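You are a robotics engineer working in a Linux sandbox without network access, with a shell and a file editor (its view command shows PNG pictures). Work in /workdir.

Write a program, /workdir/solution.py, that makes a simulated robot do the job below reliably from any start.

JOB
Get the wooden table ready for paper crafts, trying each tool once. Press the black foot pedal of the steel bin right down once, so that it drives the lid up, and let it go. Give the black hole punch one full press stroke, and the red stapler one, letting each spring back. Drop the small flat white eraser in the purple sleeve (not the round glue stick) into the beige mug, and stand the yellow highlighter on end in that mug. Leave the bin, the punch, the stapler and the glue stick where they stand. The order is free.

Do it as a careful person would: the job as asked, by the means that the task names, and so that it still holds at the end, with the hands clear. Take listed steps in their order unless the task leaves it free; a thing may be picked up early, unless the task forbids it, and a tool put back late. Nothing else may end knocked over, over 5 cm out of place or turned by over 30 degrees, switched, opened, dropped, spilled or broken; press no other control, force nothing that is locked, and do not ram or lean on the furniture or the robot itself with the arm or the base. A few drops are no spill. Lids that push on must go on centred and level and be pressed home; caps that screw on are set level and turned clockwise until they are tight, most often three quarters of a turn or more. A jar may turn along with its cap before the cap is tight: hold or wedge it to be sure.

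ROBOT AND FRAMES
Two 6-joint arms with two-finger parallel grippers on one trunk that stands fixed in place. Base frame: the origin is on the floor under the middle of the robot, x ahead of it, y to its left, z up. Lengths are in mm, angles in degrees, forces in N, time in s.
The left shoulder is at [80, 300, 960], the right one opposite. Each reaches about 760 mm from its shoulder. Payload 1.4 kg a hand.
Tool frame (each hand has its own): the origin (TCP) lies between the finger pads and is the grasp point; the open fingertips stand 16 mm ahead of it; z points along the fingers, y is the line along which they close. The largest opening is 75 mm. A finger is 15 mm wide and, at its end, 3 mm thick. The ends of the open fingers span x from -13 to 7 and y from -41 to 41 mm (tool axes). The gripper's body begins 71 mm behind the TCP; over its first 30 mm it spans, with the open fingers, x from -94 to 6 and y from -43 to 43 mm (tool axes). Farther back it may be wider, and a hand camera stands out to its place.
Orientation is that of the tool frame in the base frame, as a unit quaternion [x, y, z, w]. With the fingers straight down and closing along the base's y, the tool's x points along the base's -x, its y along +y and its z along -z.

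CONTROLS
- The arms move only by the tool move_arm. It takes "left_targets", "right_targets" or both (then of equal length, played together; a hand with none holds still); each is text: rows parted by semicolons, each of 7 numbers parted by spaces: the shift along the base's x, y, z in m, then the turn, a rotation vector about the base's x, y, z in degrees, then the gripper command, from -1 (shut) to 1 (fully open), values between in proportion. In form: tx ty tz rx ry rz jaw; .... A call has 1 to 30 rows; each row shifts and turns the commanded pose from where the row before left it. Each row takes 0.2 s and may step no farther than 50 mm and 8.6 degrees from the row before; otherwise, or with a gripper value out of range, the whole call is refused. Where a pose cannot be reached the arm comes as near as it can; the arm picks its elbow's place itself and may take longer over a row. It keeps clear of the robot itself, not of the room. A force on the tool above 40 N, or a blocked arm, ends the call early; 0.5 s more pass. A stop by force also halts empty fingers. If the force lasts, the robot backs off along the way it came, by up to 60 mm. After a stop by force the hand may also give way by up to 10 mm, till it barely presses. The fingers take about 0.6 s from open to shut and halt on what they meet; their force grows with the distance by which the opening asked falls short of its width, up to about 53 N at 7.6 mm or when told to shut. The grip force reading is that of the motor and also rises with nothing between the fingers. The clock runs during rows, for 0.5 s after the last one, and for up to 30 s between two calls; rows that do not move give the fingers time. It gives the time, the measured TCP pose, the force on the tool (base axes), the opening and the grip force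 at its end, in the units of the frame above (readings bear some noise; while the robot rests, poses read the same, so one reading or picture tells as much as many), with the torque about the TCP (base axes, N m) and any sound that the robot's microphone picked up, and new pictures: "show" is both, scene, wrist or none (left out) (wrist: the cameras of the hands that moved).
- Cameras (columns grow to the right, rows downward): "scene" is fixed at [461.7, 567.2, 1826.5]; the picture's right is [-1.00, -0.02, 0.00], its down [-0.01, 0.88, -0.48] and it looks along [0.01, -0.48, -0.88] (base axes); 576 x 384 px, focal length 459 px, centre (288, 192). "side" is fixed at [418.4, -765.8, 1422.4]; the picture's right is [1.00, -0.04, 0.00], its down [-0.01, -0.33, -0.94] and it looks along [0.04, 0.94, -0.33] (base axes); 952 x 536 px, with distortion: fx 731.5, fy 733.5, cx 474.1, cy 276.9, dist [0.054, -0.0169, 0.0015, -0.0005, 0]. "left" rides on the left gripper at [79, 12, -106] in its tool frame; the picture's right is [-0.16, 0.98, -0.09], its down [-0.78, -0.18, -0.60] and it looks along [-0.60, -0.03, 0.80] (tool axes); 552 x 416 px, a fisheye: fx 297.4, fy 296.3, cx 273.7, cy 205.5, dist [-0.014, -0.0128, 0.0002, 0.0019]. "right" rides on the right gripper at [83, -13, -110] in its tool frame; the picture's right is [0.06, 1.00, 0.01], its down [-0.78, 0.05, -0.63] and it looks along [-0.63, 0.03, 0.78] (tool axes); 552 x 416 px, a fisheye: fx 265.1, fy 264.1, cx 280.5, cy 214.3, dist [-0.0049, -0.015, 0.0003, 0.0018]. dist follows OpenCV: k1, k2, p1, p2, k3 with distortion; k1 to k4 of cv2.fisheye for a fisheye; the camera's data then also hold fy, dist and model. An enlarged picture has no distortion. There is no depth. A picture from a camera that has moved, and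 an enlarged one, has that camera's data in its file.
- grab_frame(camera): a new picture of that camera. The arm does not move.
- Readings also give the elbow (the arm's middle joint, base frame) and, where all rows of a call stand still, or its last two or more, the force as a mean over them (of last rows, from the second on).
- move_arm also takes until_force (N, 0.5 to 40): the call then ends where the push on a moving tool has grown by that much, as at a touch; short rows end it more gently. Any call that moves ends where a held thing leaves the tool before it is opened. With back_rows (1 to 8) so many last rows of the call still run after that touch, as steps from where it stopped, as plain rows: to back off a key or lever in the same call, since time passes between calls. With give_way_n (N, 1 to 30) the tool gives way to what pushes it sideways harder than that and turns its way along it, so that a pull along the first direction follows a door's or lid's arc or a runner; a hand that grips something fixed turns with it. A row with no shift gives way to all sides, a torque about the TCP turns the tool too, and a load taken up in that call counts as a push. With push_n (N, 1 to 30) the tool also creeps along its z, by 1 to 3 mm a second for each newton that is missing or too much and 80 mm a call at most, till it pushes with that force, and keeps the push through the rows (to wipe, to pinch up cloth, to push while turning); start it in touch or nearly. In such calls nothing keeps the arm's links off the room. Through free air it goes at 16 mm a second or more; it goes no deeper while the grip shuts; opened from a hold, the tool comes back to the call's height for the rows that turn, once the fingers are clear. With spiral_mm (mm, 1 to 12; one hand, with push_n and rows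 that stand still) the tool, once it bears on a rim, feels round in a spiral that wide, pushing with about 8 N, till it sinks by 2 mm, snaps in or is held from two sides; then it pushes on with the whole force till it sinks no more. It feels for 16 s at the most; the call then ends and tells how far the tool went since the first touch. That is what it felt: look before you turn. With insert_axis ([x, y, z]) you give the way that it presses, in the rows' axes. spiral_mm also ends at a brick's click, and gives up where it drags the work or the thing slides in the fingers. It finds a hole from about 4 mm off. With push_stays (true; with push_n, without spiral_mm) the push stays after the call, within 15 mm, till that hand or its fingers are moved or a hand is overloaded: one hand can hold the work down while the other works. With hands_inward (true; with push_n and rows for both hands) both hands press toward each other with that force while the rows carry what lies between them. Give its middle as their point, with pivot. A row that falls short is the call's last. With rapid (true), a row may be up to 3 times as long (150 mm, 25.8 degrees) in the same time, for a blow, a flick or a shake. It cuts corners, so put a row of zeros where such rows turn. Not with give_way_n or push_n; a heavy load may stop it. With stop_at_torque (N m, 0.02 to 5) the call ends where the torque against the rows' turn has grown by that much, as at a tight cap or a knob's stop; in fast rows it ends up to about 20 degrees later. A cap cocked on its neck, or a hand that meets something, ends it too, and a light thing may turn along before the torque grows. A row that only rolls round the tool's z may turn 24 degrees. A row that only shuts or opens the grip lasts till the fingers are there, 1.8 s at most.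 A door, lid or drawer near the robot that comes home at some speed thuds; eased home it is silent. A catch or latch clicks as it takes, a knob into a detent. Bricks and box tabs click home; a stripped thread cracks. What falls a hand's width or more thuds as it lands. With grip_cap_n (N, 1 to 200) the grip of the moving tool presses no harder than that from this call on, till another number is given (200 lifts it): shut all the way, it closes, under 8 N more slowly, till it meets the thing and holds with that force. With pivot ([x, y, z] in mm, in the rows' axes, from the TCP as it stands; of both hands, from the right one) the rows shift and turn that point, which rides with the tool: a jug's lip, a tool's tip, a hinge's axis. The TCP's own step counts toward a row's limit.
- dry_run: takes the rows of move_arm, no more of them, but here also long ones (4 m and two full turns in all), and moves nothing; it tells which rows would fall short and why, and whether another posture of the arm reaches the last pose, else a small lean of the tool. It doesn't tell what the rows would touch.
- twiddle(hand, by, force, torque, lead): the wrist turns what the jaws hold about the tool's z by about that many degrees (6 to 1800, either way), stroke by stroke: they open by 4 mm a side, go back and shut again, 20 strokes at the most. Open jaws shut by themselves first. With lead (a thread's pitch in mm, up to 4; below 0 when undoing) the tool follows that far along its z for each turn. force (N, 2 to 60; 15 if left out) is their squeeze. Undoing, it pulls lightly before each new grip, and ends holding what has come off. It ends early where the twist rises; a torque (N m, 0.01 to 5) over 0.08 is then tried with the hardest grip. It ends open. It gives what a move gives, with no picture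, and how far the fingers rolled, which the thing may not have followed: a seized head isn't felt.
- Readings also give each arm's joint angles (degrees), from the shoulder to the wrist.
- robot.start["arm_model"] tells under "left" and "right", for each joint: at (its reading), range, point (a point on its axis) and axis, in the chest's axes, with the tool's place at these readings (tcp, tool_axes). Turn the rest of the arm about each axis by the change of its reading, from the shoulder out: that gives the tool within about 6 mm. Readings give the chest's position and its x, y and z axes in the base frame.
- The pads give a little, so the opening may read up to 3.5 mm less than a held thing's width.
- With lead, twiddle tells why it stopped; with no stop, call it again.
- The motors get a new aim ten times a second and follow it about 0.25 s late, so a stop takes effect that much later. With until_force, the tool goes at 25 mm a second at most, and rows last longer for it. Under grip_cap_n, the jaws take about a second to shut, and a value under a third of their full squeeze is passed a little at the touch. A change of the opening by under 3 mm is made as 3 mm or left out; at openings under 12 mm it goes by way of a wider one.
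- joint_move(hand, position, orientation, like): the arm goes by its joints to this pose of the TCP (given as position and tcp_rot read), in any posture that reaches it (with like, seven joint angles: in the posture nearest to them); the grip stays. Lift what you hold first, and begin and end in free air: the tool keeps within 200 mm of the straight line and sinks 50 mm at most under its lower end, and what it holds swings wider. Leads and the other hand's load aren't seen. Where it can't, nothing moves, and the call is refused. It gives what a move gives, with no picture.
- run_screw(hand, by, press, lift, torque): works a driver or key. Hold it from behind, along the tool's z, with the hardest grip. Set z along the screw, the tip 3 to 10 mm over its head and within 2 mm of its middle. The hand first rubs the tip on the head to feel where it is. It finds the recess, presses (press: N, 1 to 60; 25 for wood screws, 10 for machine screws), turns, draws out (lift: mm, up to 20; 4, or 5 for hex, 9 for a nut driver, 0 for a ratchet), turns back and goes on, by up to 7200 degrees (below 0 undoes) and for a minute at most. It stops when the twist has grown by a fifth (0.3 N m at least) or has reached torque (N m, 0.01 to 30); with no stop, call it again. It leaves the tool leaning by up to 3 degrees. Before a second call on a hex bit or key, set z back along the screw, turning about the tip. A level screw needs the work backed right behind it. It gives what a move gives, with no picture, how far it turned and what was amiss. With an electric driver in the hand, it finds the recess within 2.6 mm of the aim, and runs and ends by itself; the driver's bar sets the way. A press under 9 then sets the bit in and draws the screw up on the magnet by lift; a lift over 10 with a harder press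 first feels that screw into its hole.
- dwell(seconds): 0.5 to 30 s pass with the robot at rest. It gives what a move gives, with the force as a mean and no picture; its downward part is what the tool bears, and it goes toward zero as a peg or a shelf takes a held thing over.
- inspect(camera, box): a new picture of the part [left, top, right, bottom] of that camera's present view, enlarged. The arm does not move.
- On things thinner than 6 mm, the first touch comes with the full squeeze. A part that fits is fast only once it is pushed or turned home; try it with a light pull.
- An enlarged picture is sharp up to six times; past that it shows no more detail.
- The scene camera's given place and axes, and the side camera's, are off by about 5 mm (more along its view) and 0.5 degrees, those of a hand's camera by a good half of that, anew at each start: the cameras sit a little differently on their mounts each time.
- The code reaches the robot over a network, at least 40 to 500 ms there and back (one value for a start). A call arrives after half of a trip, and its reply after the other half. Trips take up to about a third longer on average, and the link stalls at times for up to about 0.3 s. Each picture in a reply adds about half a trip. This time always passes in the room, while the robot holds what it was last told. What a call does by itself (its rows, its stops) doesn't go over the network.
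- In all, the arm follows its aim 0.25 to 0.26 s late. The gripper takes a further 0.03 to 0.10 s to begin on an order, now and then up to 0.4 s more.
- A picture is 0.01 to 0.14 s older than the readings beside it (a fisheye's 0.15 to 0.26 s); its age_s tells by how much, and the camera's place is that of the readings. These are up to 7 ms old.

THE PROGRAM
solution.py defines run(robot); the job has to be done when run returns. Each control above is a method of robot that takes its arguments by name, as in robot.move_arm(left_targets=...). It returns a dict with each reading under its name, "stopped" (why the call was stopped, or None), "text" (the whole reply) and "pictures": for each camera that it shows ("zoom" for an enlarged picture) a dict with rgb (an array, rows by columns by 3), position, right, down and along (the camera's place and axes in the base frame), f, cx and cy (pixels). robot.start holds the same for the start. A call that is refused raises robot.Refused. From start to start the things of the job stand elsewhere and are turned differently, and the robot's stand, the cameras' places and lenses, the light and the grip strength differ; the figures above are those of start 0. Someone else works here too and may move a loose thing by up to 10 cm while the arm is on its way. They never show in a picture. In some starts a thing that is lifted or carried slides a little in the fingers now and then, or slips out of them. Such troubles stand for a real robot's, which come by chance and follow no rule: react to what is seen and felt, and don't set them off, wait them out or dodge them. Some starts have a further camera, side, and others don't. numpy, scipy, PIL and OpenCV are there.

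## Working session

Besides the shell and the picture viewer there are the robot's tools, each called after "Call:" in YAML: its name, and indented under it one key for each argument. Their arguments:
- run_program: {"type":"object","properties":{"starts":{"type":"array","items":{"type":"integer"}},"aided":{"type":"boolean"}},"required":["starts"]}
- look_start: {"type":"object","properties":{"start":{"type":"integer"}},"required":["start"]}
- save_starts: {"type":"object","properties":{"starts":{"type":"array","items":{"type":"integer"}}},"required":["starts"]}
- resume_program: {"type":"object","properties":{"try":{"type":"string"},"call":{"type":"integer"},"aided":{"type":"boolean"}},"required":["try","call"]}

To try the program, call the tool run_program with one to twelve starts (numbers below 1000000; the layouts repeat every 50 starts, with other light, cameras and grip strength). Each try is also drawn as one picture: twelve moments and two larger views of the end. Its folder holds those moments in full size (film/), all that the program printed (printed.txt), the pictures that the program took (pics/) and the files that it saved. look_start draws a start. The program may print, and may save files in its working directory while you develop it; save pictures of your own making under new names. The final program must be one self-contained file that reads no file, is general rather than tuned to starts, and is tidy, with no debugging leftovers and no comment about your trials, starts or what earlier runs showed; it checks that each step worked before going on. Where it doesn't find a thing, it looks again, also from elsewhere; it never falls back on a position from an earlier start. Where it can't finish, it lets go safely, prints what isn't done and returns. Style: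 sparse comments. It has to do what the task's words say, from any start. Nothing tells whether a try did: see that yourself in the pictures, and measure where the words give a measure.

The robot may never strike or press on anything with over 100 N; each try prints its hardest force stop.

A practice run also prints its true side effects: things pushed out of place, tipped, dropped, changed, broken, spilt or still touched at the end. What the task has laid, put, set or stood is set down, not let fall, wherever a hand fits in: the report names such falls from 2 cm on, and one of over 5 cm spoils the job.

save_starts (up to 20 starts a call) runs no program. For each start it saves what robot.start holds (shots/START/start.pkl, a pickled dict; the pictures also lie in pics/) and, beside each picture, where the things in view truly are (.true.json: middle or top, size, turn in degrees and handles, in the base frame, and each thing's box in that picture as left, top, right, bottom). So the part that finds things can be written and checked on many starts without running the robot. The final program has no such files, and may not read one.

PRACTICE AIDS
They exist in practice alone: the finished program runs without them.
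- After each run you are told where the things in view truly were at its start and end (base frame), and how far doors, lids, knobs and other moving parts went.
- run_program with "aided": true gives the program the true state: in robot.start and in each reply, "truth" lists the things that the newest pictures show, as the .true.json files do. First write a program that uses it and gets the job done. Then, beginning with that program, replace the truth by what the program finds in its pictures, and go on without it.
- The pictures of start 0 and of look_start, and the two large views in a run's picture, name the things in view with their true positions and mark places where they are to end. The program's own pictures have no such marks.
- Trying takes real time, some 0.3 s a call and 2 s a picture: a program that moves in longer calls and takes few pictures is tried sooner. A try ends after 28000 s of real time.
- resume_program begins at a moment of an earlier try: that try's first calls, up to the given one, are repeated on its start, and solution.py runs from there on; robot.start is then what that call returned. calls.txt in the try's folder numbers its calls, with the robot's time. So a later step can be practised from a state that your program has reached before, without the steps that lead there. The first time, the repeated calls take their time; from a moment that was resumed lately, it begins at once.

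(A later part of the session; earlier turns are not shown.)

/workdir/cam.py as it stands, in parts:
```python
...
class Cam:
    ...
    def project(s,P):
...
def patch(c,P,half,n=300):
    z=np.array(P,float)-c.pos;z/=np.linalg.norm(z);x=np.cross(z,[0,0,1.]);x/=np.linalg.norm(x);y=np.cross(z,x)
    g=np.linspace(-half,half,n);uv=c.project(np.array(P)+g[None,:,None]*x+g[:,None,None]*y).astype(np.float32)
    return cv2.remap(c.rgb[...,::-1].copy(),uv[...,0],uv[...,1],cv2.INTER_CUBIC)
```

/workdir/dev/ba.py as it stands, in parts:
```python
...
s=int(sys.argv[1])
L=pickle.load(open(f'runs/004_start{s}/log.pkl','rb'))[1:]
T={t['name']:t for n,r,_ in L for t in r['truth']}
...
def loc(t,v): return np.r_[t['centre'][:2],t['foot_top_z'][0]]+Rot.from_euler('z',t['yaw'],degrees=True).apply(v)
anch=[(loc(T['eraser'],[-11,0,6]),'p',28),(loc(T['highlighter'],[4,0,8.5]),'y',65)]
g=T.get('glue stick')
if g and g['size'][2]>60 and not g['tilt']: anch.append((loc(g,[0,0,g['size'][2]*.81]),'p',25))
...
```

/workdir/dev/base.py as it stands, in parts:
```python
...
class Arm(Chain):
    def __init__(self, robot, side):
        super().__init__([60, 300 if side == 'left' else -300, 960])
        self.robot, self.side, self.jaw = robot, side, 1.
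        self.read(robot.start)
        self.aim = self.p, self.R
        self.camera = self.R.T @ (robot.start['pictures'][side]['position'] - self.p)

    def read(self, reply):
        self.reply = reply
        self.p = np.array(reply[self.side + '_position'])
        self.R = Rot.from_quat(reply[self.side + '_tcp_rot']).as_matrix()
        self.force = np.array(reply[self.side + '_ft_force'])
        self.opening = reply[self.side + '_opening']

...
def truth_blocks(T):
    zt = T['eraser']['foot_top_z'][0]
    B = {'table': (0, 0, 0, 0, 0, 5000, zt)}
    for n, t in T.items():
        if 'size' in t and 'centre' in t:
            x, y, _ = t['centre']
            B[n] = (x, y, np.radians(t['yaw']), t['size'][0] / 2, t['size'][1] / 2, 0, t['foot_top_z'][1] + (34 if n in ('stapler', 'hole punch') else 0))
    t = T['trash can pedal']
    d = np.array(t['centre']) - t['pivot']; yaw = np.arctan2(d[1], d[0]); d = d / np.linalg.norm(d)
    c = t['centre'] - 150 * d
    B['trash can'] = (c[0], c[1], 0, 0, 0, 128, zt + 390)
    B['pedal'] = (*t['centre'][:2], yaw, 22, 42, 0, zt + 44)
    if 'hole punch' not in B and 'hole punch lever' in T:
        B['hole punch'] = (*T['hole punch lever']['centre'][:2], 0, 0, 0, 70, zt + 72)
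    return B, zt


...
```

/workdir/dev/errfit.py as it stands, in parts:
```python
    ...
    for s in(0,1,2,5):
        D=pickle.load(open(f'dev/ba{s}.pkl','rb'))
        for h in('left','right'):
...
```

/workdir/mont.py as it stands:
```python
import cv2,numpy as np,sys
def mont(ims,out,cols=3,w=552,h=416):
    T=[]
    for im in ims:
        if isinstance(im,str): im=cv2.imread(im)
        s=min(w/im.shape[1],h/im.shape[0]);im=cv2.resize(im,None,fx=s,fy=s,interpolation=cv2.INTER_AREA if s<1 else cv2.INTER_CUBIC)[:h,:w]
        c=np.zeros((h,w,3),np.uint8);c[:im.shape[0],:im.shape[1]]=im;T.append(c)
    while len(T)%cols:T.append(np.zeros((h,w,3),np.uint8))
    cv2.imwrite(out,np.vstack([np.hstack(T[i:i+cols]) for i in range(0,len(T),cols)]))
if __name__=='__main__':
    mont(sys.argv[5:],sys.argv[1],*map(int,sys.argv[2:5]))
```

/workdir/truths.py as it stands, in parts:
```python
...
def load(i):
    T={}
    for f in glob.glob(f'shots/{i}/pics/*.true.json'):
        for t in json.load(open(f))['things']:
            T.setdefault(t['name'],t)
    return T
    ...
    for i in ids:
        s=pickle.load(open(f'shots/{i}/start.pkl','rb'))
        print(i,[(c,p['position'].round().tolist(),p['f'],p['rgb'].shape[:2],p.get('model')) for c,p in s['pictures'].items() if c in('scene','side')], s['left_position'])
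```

```bash
cd /workdir && cat > dev/colstat.py <<'E'
import sys;sys.path[:0]=['.','dev']
import pickle,numpy as np,cv2
from cam import *;from mont import *;import truths
ims=[]
for i in range(38):
    T=truths.load(i);s=pickle.load(open(f'shots/{i}/start.pkl','rb'))
    if 'mug' not in T: continue
    c=Cam(s['pictures']['scene' if i%2 else 'side']);ims.append(patch(c,T['mug']['centre'],100,140))
ims=ims[:24]
for s in(0,1,2,5):
  L=pickle.load(open(f'runs/004_start{s}/log.pkl','rb'));T={t['name']:t for n,r,_ in L for t in r['truth']};k=0
  for (n,r,_),b in zip(L[1:],pickle.load(open(f'dev/ba{s}.pkl','rb'))):
    c=Cam(r['pictures'][n]);c.pos+=b[1][:3];c.R=Rot.from_rotvec(b[1][3:],degrees=True).as_matrix()@c.R
    uv=c.project(T['mug']['centre'])
    if n=='left' and 50<uv[0]<500 and 50<uv[1]<190 and k<3: ims.append(patch(c,T['mug']['centre'],100,140));k+=1
def feats(im):
    B,G,R=np.moveaxis(cv2.GaussianBlur(im.astype(np.float32),(0,0),1),2,0)
    pale=(2*B-R)/(np.maximum(R,B)+60)
    cream=np.log(np.maximum(3*G-R-B,0)+30)-4.6
    return [cv2.cvtColor(np.clip(f*255,0,255).astype(np.uint8),cv2.COLOR_GRAY2BGR) for f in(pale*1.3,cream*.8)]
out=[]
for r in range(3):
    row=ims[r*12:r*12+12];F=[feats(i) for i in row];out+=row+[f[0] for f in F]+[f[1] for f in F]
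mont(out,'view/a.png',12,140,140)
E
python3 dev/colstat.py
```

```text
(no output)
```

View /workdir/view/a.png

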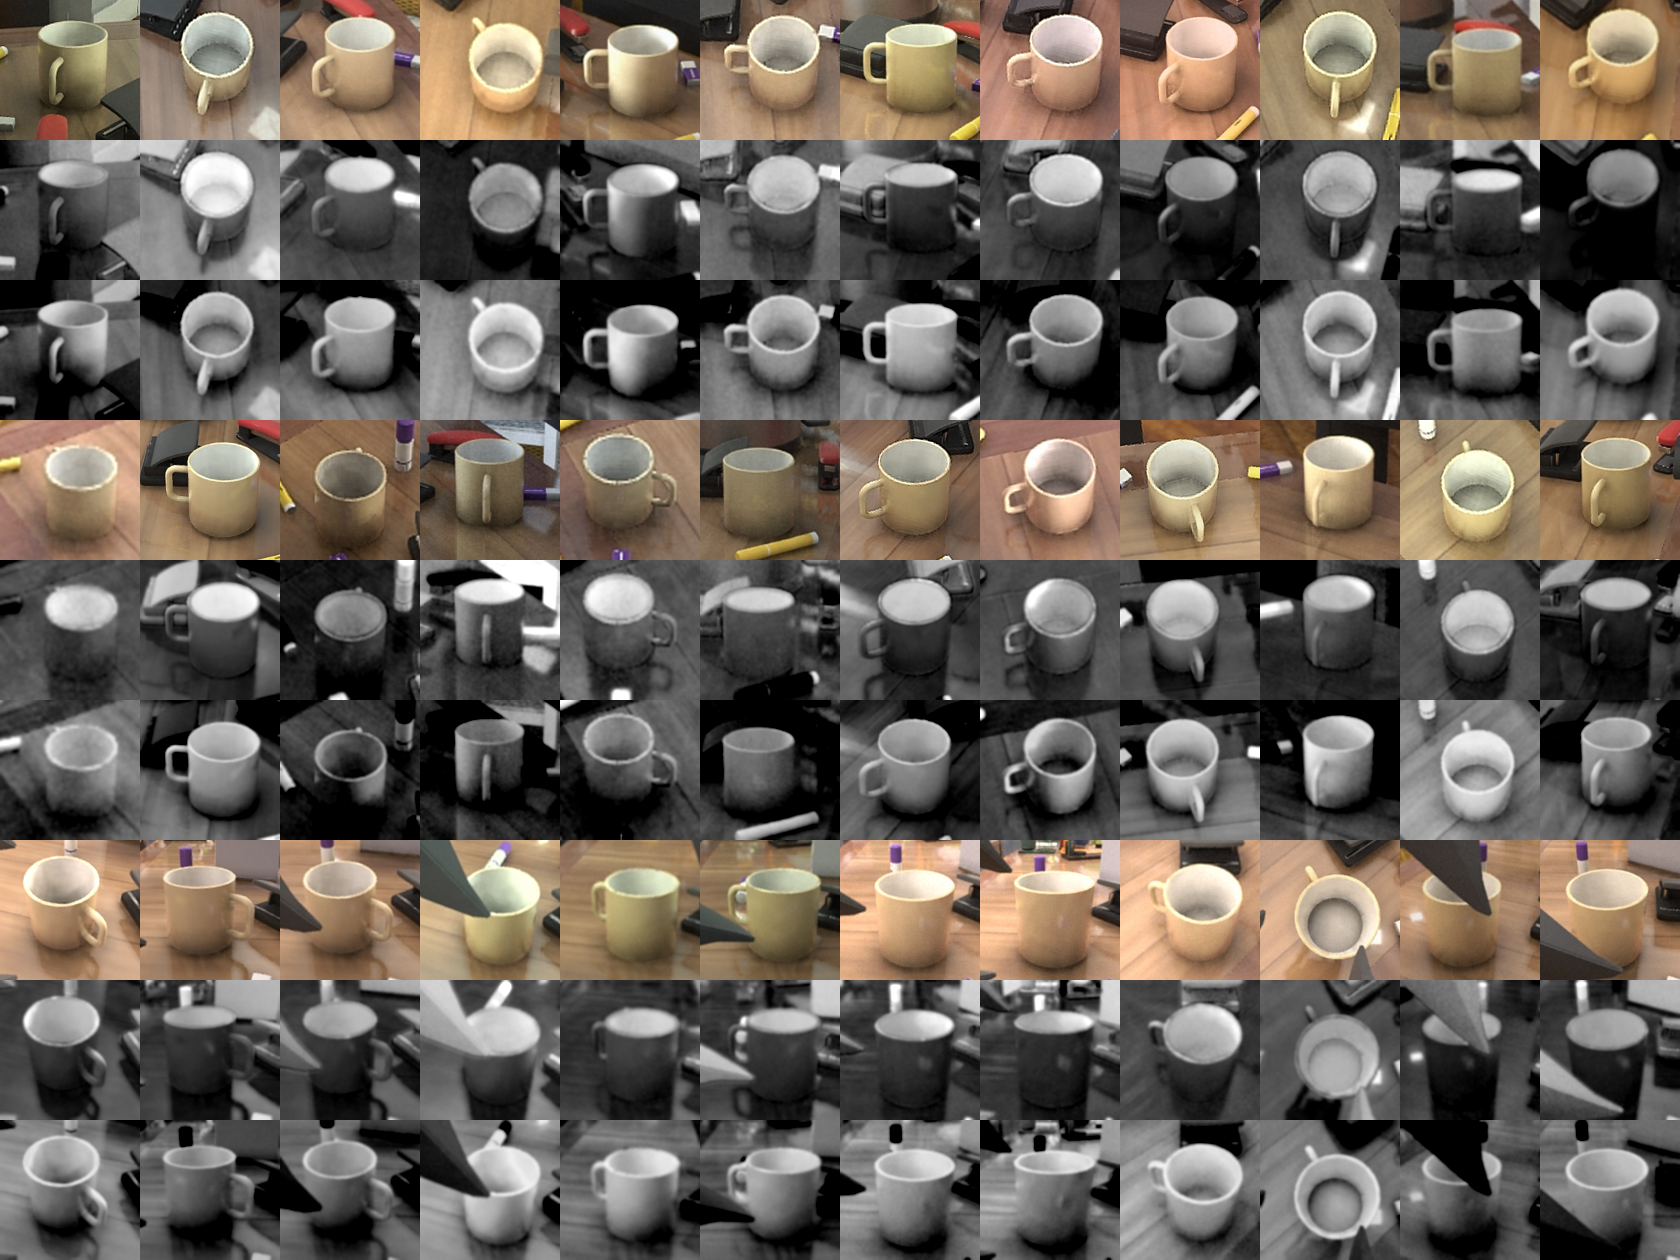

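```bash
cd /workdir && mkdir -p src && cat > src/10_head.py <<'E'
"""Press the pedal, the punch and the stapler, and put the eraser and the highlighter into the mug.

Outlines of simple solid models are matched to all pictures in one least-squares fit, which gives the
things' places, the table's height and the errors of the cameras and joints together. Units: mm, rad, N.
"""
import itertools

import cv2
import numpy as np
from scipy.ndimage import map_coordinates, maximum_filter
from scipy.spatial import ConvexHull
from scipy.spatial.transform import Rotation

UP = np.array([0., 0., 1.])
DEG = np.pi / 180


class Trouble(Exception):
    """A step did not work."""


def turn(axis, angle):
    angle = np.asarray(angle, float)
    i, j = (axis + 1) % 3, (axis + 2) % 3
    R = np.zeros(angle.shape + (3, 3))
    R[..., axis, axis] = 1
    R[..., i, i] = R[..., j, j] = np.cos(angle)
    R[..., j, i] = np.sin(angle)
    R[..., i, j] = -np.sin(angle)
    return R


def length(v):
    return np.linalg.norm(v, axis=-1)


def unit(v):
    return v / (length(v)[..., None] + 1e-12)


def grid(*axes):
    return np.array(list(itertools.product(*axes)), float)


def disc_grid(radius, step):
    axis = step * np.arange(-int(radius / step), int(radius / step) + 1)
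    points = grid(axis, axis)
    return points[length(points) <= radius]


E
cat > dev/shapes.py <<'E'
import sys;sys.path[:0]=['.','dev']
exec(open('src/10_head.py').read())
import pickle
from cam import Cam,patch,Rot
from mont import mont
def slab(x0,x1,half,z0,z1,corner=0.):
    a=np.linspace(0,np.pi/2,max(1,min(10,int(corner/3)+1)))
    xy=[((x0+x1)/2+sx*((x1-x0)/2-corner+corner*np.cos(t)),sy*(half-corner+corner*np.sin(t))) for t in a for sx in(-1,1) for sy in(-1,1)]
    return np.array([(x,y,z) for x,y in xy for z in(z0,z1)])
def drum(r,z0,z1): return slab(-r,r,r,z0,z1,r)
def rod(x0,x1,r,h): return drum(r,x0,x1)[:,::-1]+[0,0,h]
def mirrored(*v):
    v=np.reshape(v,(-1,3));return np.r_[v,v*[1,-1,1]]
def features(rgb):
    R,G,B=np.moveaxis(cv2.GaussianBlur(rgb.astype(np.float32),(0,0),.7),2,0);v=np.maximum(np.maximum(R,G),B)+40
    return dict(red=np.clip(((R-G-.7*abs(G-B))/v-.12)/.35,0,1.3),purple=np.clip((np.minimum(B-G,2.5*(R-G))/v-.02)/.35,0,1.3),
      yellow=np.clip(((G-B-abs(R-G))/(v+100)-.0)/.22,0,1.3),dark=-np.log(np.maximum(R+abs(R-B),25)+30)/.5,cream=np.log(np.maximum(3*G-R-B,0)+30)/.35,pale=(2*B-R)/(v+20)/.2)
SH={'eraser':[('purple',slab,[-31,9,11.2,0,11.6]),('cream',slab,[9,31,10.7,0,11])],
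'highlighter':[('yellow',rod,[-53,61,8.2,8.5]),('cream',rod,[-61,-53,7.5,8.5])],
'mug':[('cream',drum,[50,1,100]),('pale',drum,[46,100,101.5]),('cream',slab,[76,87,6,28,80,3]),('cream',slab,[50,80,6,76,86]),('cream',slab,[50,78,6,20,30])],
'stapler':[('red',mirrored,[70,10,44, 69,10,56, 60,16,42, 58,15,54, 50,8,61, 10,17,50, 10,8,57, -30,8,49, -66,16,22,-68,15,32,-68,8,38,-72,11,23]),('dark',slab,[-75,75,19,0,9,10]),('dark',slab,[-70,-40,14,9,26])],
'hole punch':[('dark',slab,[-50,50,55,0,16,8]),('dark',slab,[-46,-12,50,16,36]),('dark',mirrored,[44,47,66,43,47,71,20,49,65,-5,50,54,-33,50,37,-30,50,32,5,50,53])],
'trash can':[('dark',drum,[125,0,22]),(None,drum,[121,22,350]),('dark',slab,[127,173,42,34,44,12])],
'glue stick':[('purple',drum,[13,62,100]),('cream',drum,[12.5,0,62])]}
D=[]
for s in(0,1,2,5):
  L=pickle.load(open(f'runs/004_start{s}/log.pkl','rb'));T={t['name']:t for n,r,_ in L for t in r['truth']}
  mask={h:cv2.dilate((np.percentile([r['pictures'][h]['rgb'].max(2) for n,r,_ in L[3:] if n==h],85,axis=0)<115).astype(np.uint8),np.ones((21,21))) for h in('left','right')}
  for (n,r,_),b in zip(L[1:],pickle.load(open(f'dev/ba{s}.pkl','rb'))):
    if n not in mask: continue
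    c=Cam(r['pictures'][n]);c.pos+=b[1][:3];c.R=Rot.from_rotvec(b[1][3:],degrees=True).as_matrix()@c.R;c.c=c.c-.5;c.mask=mask[n];c.F={k:v.astype(np.float16) for k,v in features(c.rgb).items()};D.append((c,T))
def pose(k,T):
    t=T[k];z=t['foot_top_z'][0];yaw=t['yaw']*DEG+{'stapler':np.pi,'hole punch':-np.pi/2,'trash can':-np.pi/2}.get(k,0)
    sc={'stapler':t['size'][0]/150,'hole punch':t['size'][0]/110,'glue stick':t['size'][2]/100}.get(k,1)
    o=np.r_[t['centre'][:2],z]
    if k=='mug': o-=turn(2,yaw)[:,0]*18.5
    return o,turn(2,yaw)*sc
def hit(planes,o,P,far,grow):
    den=(P-o)@planes[:,:3].T;num=grow-(planes[:,:3]@o+planes[:,3]);t=num/np.where(abs(den)<1e-9,1e-9,den)
    return np.where(den<-1e-9,t,0).max(1)<np.minimum(np.where(den>=-1e-9,t,1e9).min(1),far)
def outline(c,o,M,parts,planes):
    out=[];ol=np.linalg.solve(M,c.pos-o)
    for i,(col,V) in enumerate(parts):
        if col is None: continue
        W=o+V@M.T;z=unit(W.mean(0)-c.pos);x=unit(np.cross(z,UP));y=np.cross(z,x);d=W-c.pos
        uv=np.c_[d@x,d@y]/(d@z)[:,None]*length(W.mean(0)-c.pos)
        h=cv2.convexHull(uv.astype(np.float32),returnPoints=False)[:,0];h2=np.roll(h,-1);l=length(uv[h2]-uv[h]);cs=np.r_[0,np.cumsum(l)]
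        s=np.arange(2,cs[-1],5);e=np.searchsorted(cs,s)-1;f=(s-cs[e])/l[e];a,b=h[e],h2[e]
        loc=V[a]*(1-f[:,None])+V[b]*f[:,None];P=o+loc@M.T;n=unit(np.cross(W[b]-W[a],P-c.pos));n*=np.sign(((P-W.mean(0))*n).sum(1))[:,None]
        ok=np.ones(len(P),bool);lo=loc+n@np.linalg.inv(M).T*1.5
        for j,(cj,_) in enumerate(parts):
            if j!=i and col!='pale': ok&=~hit(planes[j],ol,lo if cj==col else loc,9 if cj==col else 1,0 if cj==col else -1)
        u=c.project(P).round().astype(int);ok&=(u>8).all(1)&(u<[544,408]).all(1);u=np.clip(u,0,[551,415]);ok&=c.mask[u[:,1],u[:,0]]==0
        out.append((i,a[ok],b[ok],f[ok],P[ok],n[ok]))
    return out
ims=[]
for k,sh in SH.items():
    x0=np.concatenate([p for _,_,p in sh]).astype(float);x=x0.copy();cut=np.cumsum([len(p) for _,_,p in sh])[:-1]
    def build(x):
        r=[]
        for (col,fn,p0),p in zip(sh,np.split(x,cut)):
            if fn is slab and len(p)==6: p=np.r_[p[:5],p0[5]]
            V=fn(*p) if fn not in(drum,rod) else (drum(30,p[1],p[2])*[p[0]/30,p[0]/30,1] if fn is drum else (drum(30,p[0],p[1])*[p[2]/30,p[2]/30,1])[:,::-1]+[0,0,p[3]])
            r.append((col,V))
        return r
    DD=[(c,*pose(k,T)) for c,T in D if k in T and not(k=='glue stick' and T[k]['size'][2]<60 or T[k]['tilt'])]
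    for it in range(5):
        parts=build(x);planes=[ConvexHull(V).equations for _,V in parts];dV=[[(b[1]-a[1])/.01 for a,b in zip(parts,build(x+.01*e))] for e in np.eye(len(x))]
        A=[];y=[];w=[];C={}
        for c,o,M in DD:
            for i,a,b,f,P,n in outline(c,o,M,parts,planes):
                if not len(P): continue
                s=np.linspace(-8,8,33);uv=c.project(P[:,None]+s[:,None]*n[:,None]);pr=map_coordinates(c.F[parts[i][0]].astype(np.float32),[uv[...,1],uv[...,0]],order=1,mode='nearest')
                g=(pr[:,:-4]-pr[:,4:])*np.exp(-s[2:-2]**2/2/(5 if it<2 else 3)**2);j=g.argmax(1)
                y.append(s[2:-2][j]);w.append(np.clip(g.max(1),0,.5)**2);C.setdefault(i,[]).append(pr[:,11]-pr[:,21])
                A.append(np.array([(((d[i][a]*(1-f[:,None])+d[i][b]*f[:,None])@M.T)*n).sum(1) for d in dV]).T)
        A=np.vstack(A);y=np.concatenate(y);w=np.concatenate(w)/(1+(y/(4 if it<2 else 1.5))**2)
        x+=np.linalg.solve((A.T*w)@A+np.eye(len(x))*.5,A.T@(w*y)+.5*(x0-x))
    print(k,len(y),'mad',np.median(abs(y)))
    for i,p in enumerate(np.split(x,cut)): print('  ',sh[i][0],p.round(1).tolist(),np.percentile(np.concatenate(C[i]),[25,50]).round(2) if i in C else '')
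    parts=build(x);R=[(sum(len(v[4]) for v in outline(c,o,M,parts,planes))/length(c.pos-o)**.5,i) for i,(c,o,M) in enumerate(DD)]
    if k in('mug','stapler','hole punch','trash can'):
      for _,i in sorted(R)[::-1][:48:8]:
        c,o,M=DD[i];ctr=o+M@([120,0,30] if k=='trash can' else [0,0,45]);im=patch(c,ctr,95,280);z=unit(ctr-c.pos);xx=unit(np.cross(z,UP));yy=np.cross(z,xx)
        for v in outline(c,o,M,parts,planes):
            d=v[4]-c.pos
            for u in np.c_[d@xx,d@yy]/(d@z)[:,None]*length(ctr-c.pos)*139.5/95+139.5: cv2.circle(im,tuple(u.round().astype(int)),1,(0,255,0),-1)
        ims.append(im)
mont(ims,'view/a.png',6,280,280)
E
time python3 dev/shapes.py
```

```text
eraser 5403 mad 0.5
   purple [-28.4, 6.9, 11.2, -0.7, 9.3] [0.68 0.86]
   cream [7.5, 30.8, 10.9, 6.7, 8.7] [1.4  1.92]
highlighter 4541 mad 0.5
   yellow [-51.6, 59.7, 8.8, 6.3] [0.47 0.65]
   cream [-61.4, -51.8, 7.9, 6.4] [0.55 0.97]
mug 16321 mad 0.5
   cream [50.0, 2.3, 99.1] [0.05 0.47]
   pale [49.7, 96.9, 98.9] [0.89 1.29]
   cream [75.6, 86.0, 4.3, 27.9, 75.1, 3.0] [-0.06  0.33]
   cream [50.0, 77.1, 3.9, 75.2, 81.3] [0.73 1.04]
   cream [50.0, 76.9, 4.3, 21.8, 26.4] [0.2 0.6]
stapler 13047 mad 0.5
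   red [66.9, 8.8, 43.0, 67.1, 8.6, 53.9, 59.7, 16.8, 45.7, 58.1, 15.9, 53.7, 49.6, 8.0, 59.0, 9.8, 18.6, 50.5, 10.3, 10.0, 57.7, -30.4, 10.2, 50.9, -66.2, 17.1, 26.8, -68.5, 16.6, 35.8, -71.5, 8.4, 39.5, -71.6, 10.0, 24.0] [0.6  0.75]
   dark [-74.4, 73.3, 17.8, -1.4, 3.9, 10.0] [0.81 1.09]
   dark [-67.8, -40.2, 11.3, 9.0, 23.6] [0.19 0.85]
hole punch 11075 mad 0.5
   dark [-48.9, 48.2, 53.0, -1.0, 11.9, 8.0] [0.84 1.2 ]
   dark [-40.5, -10.1, 47.3, 16.5, 32.9] [0.42 0.77]
   dark [44.4, 47.8, 60.9, 43.2, 48.5, 67.5, 21.5, 51.4, 60.9, -4.8, 50.5, 51.3, -31.7, 48.4, 35.0, -30.6, 49.0, 33.7, 5.0, 50.0, 53.0] [0.42 0.72]
trash can 6904 mad 0.5
   dark [124.1, 0.3, 22.6] [0.36 0.68]
   None [121.0, 22.0, 350.0] 
   dark [126.1, 174.0, 46.1, 33.0, 40.0, 12.0] [0.31 0.58]
glue stick 3769 mad 1.0
   purple [11.7, 61.1, 97.6] [0.49 0.64]
   cream [13.6, -0.0, 56.2] [-0.03  0.15]
real	0m18.781s
user	0m19.548s
sys	0m0.758s
```

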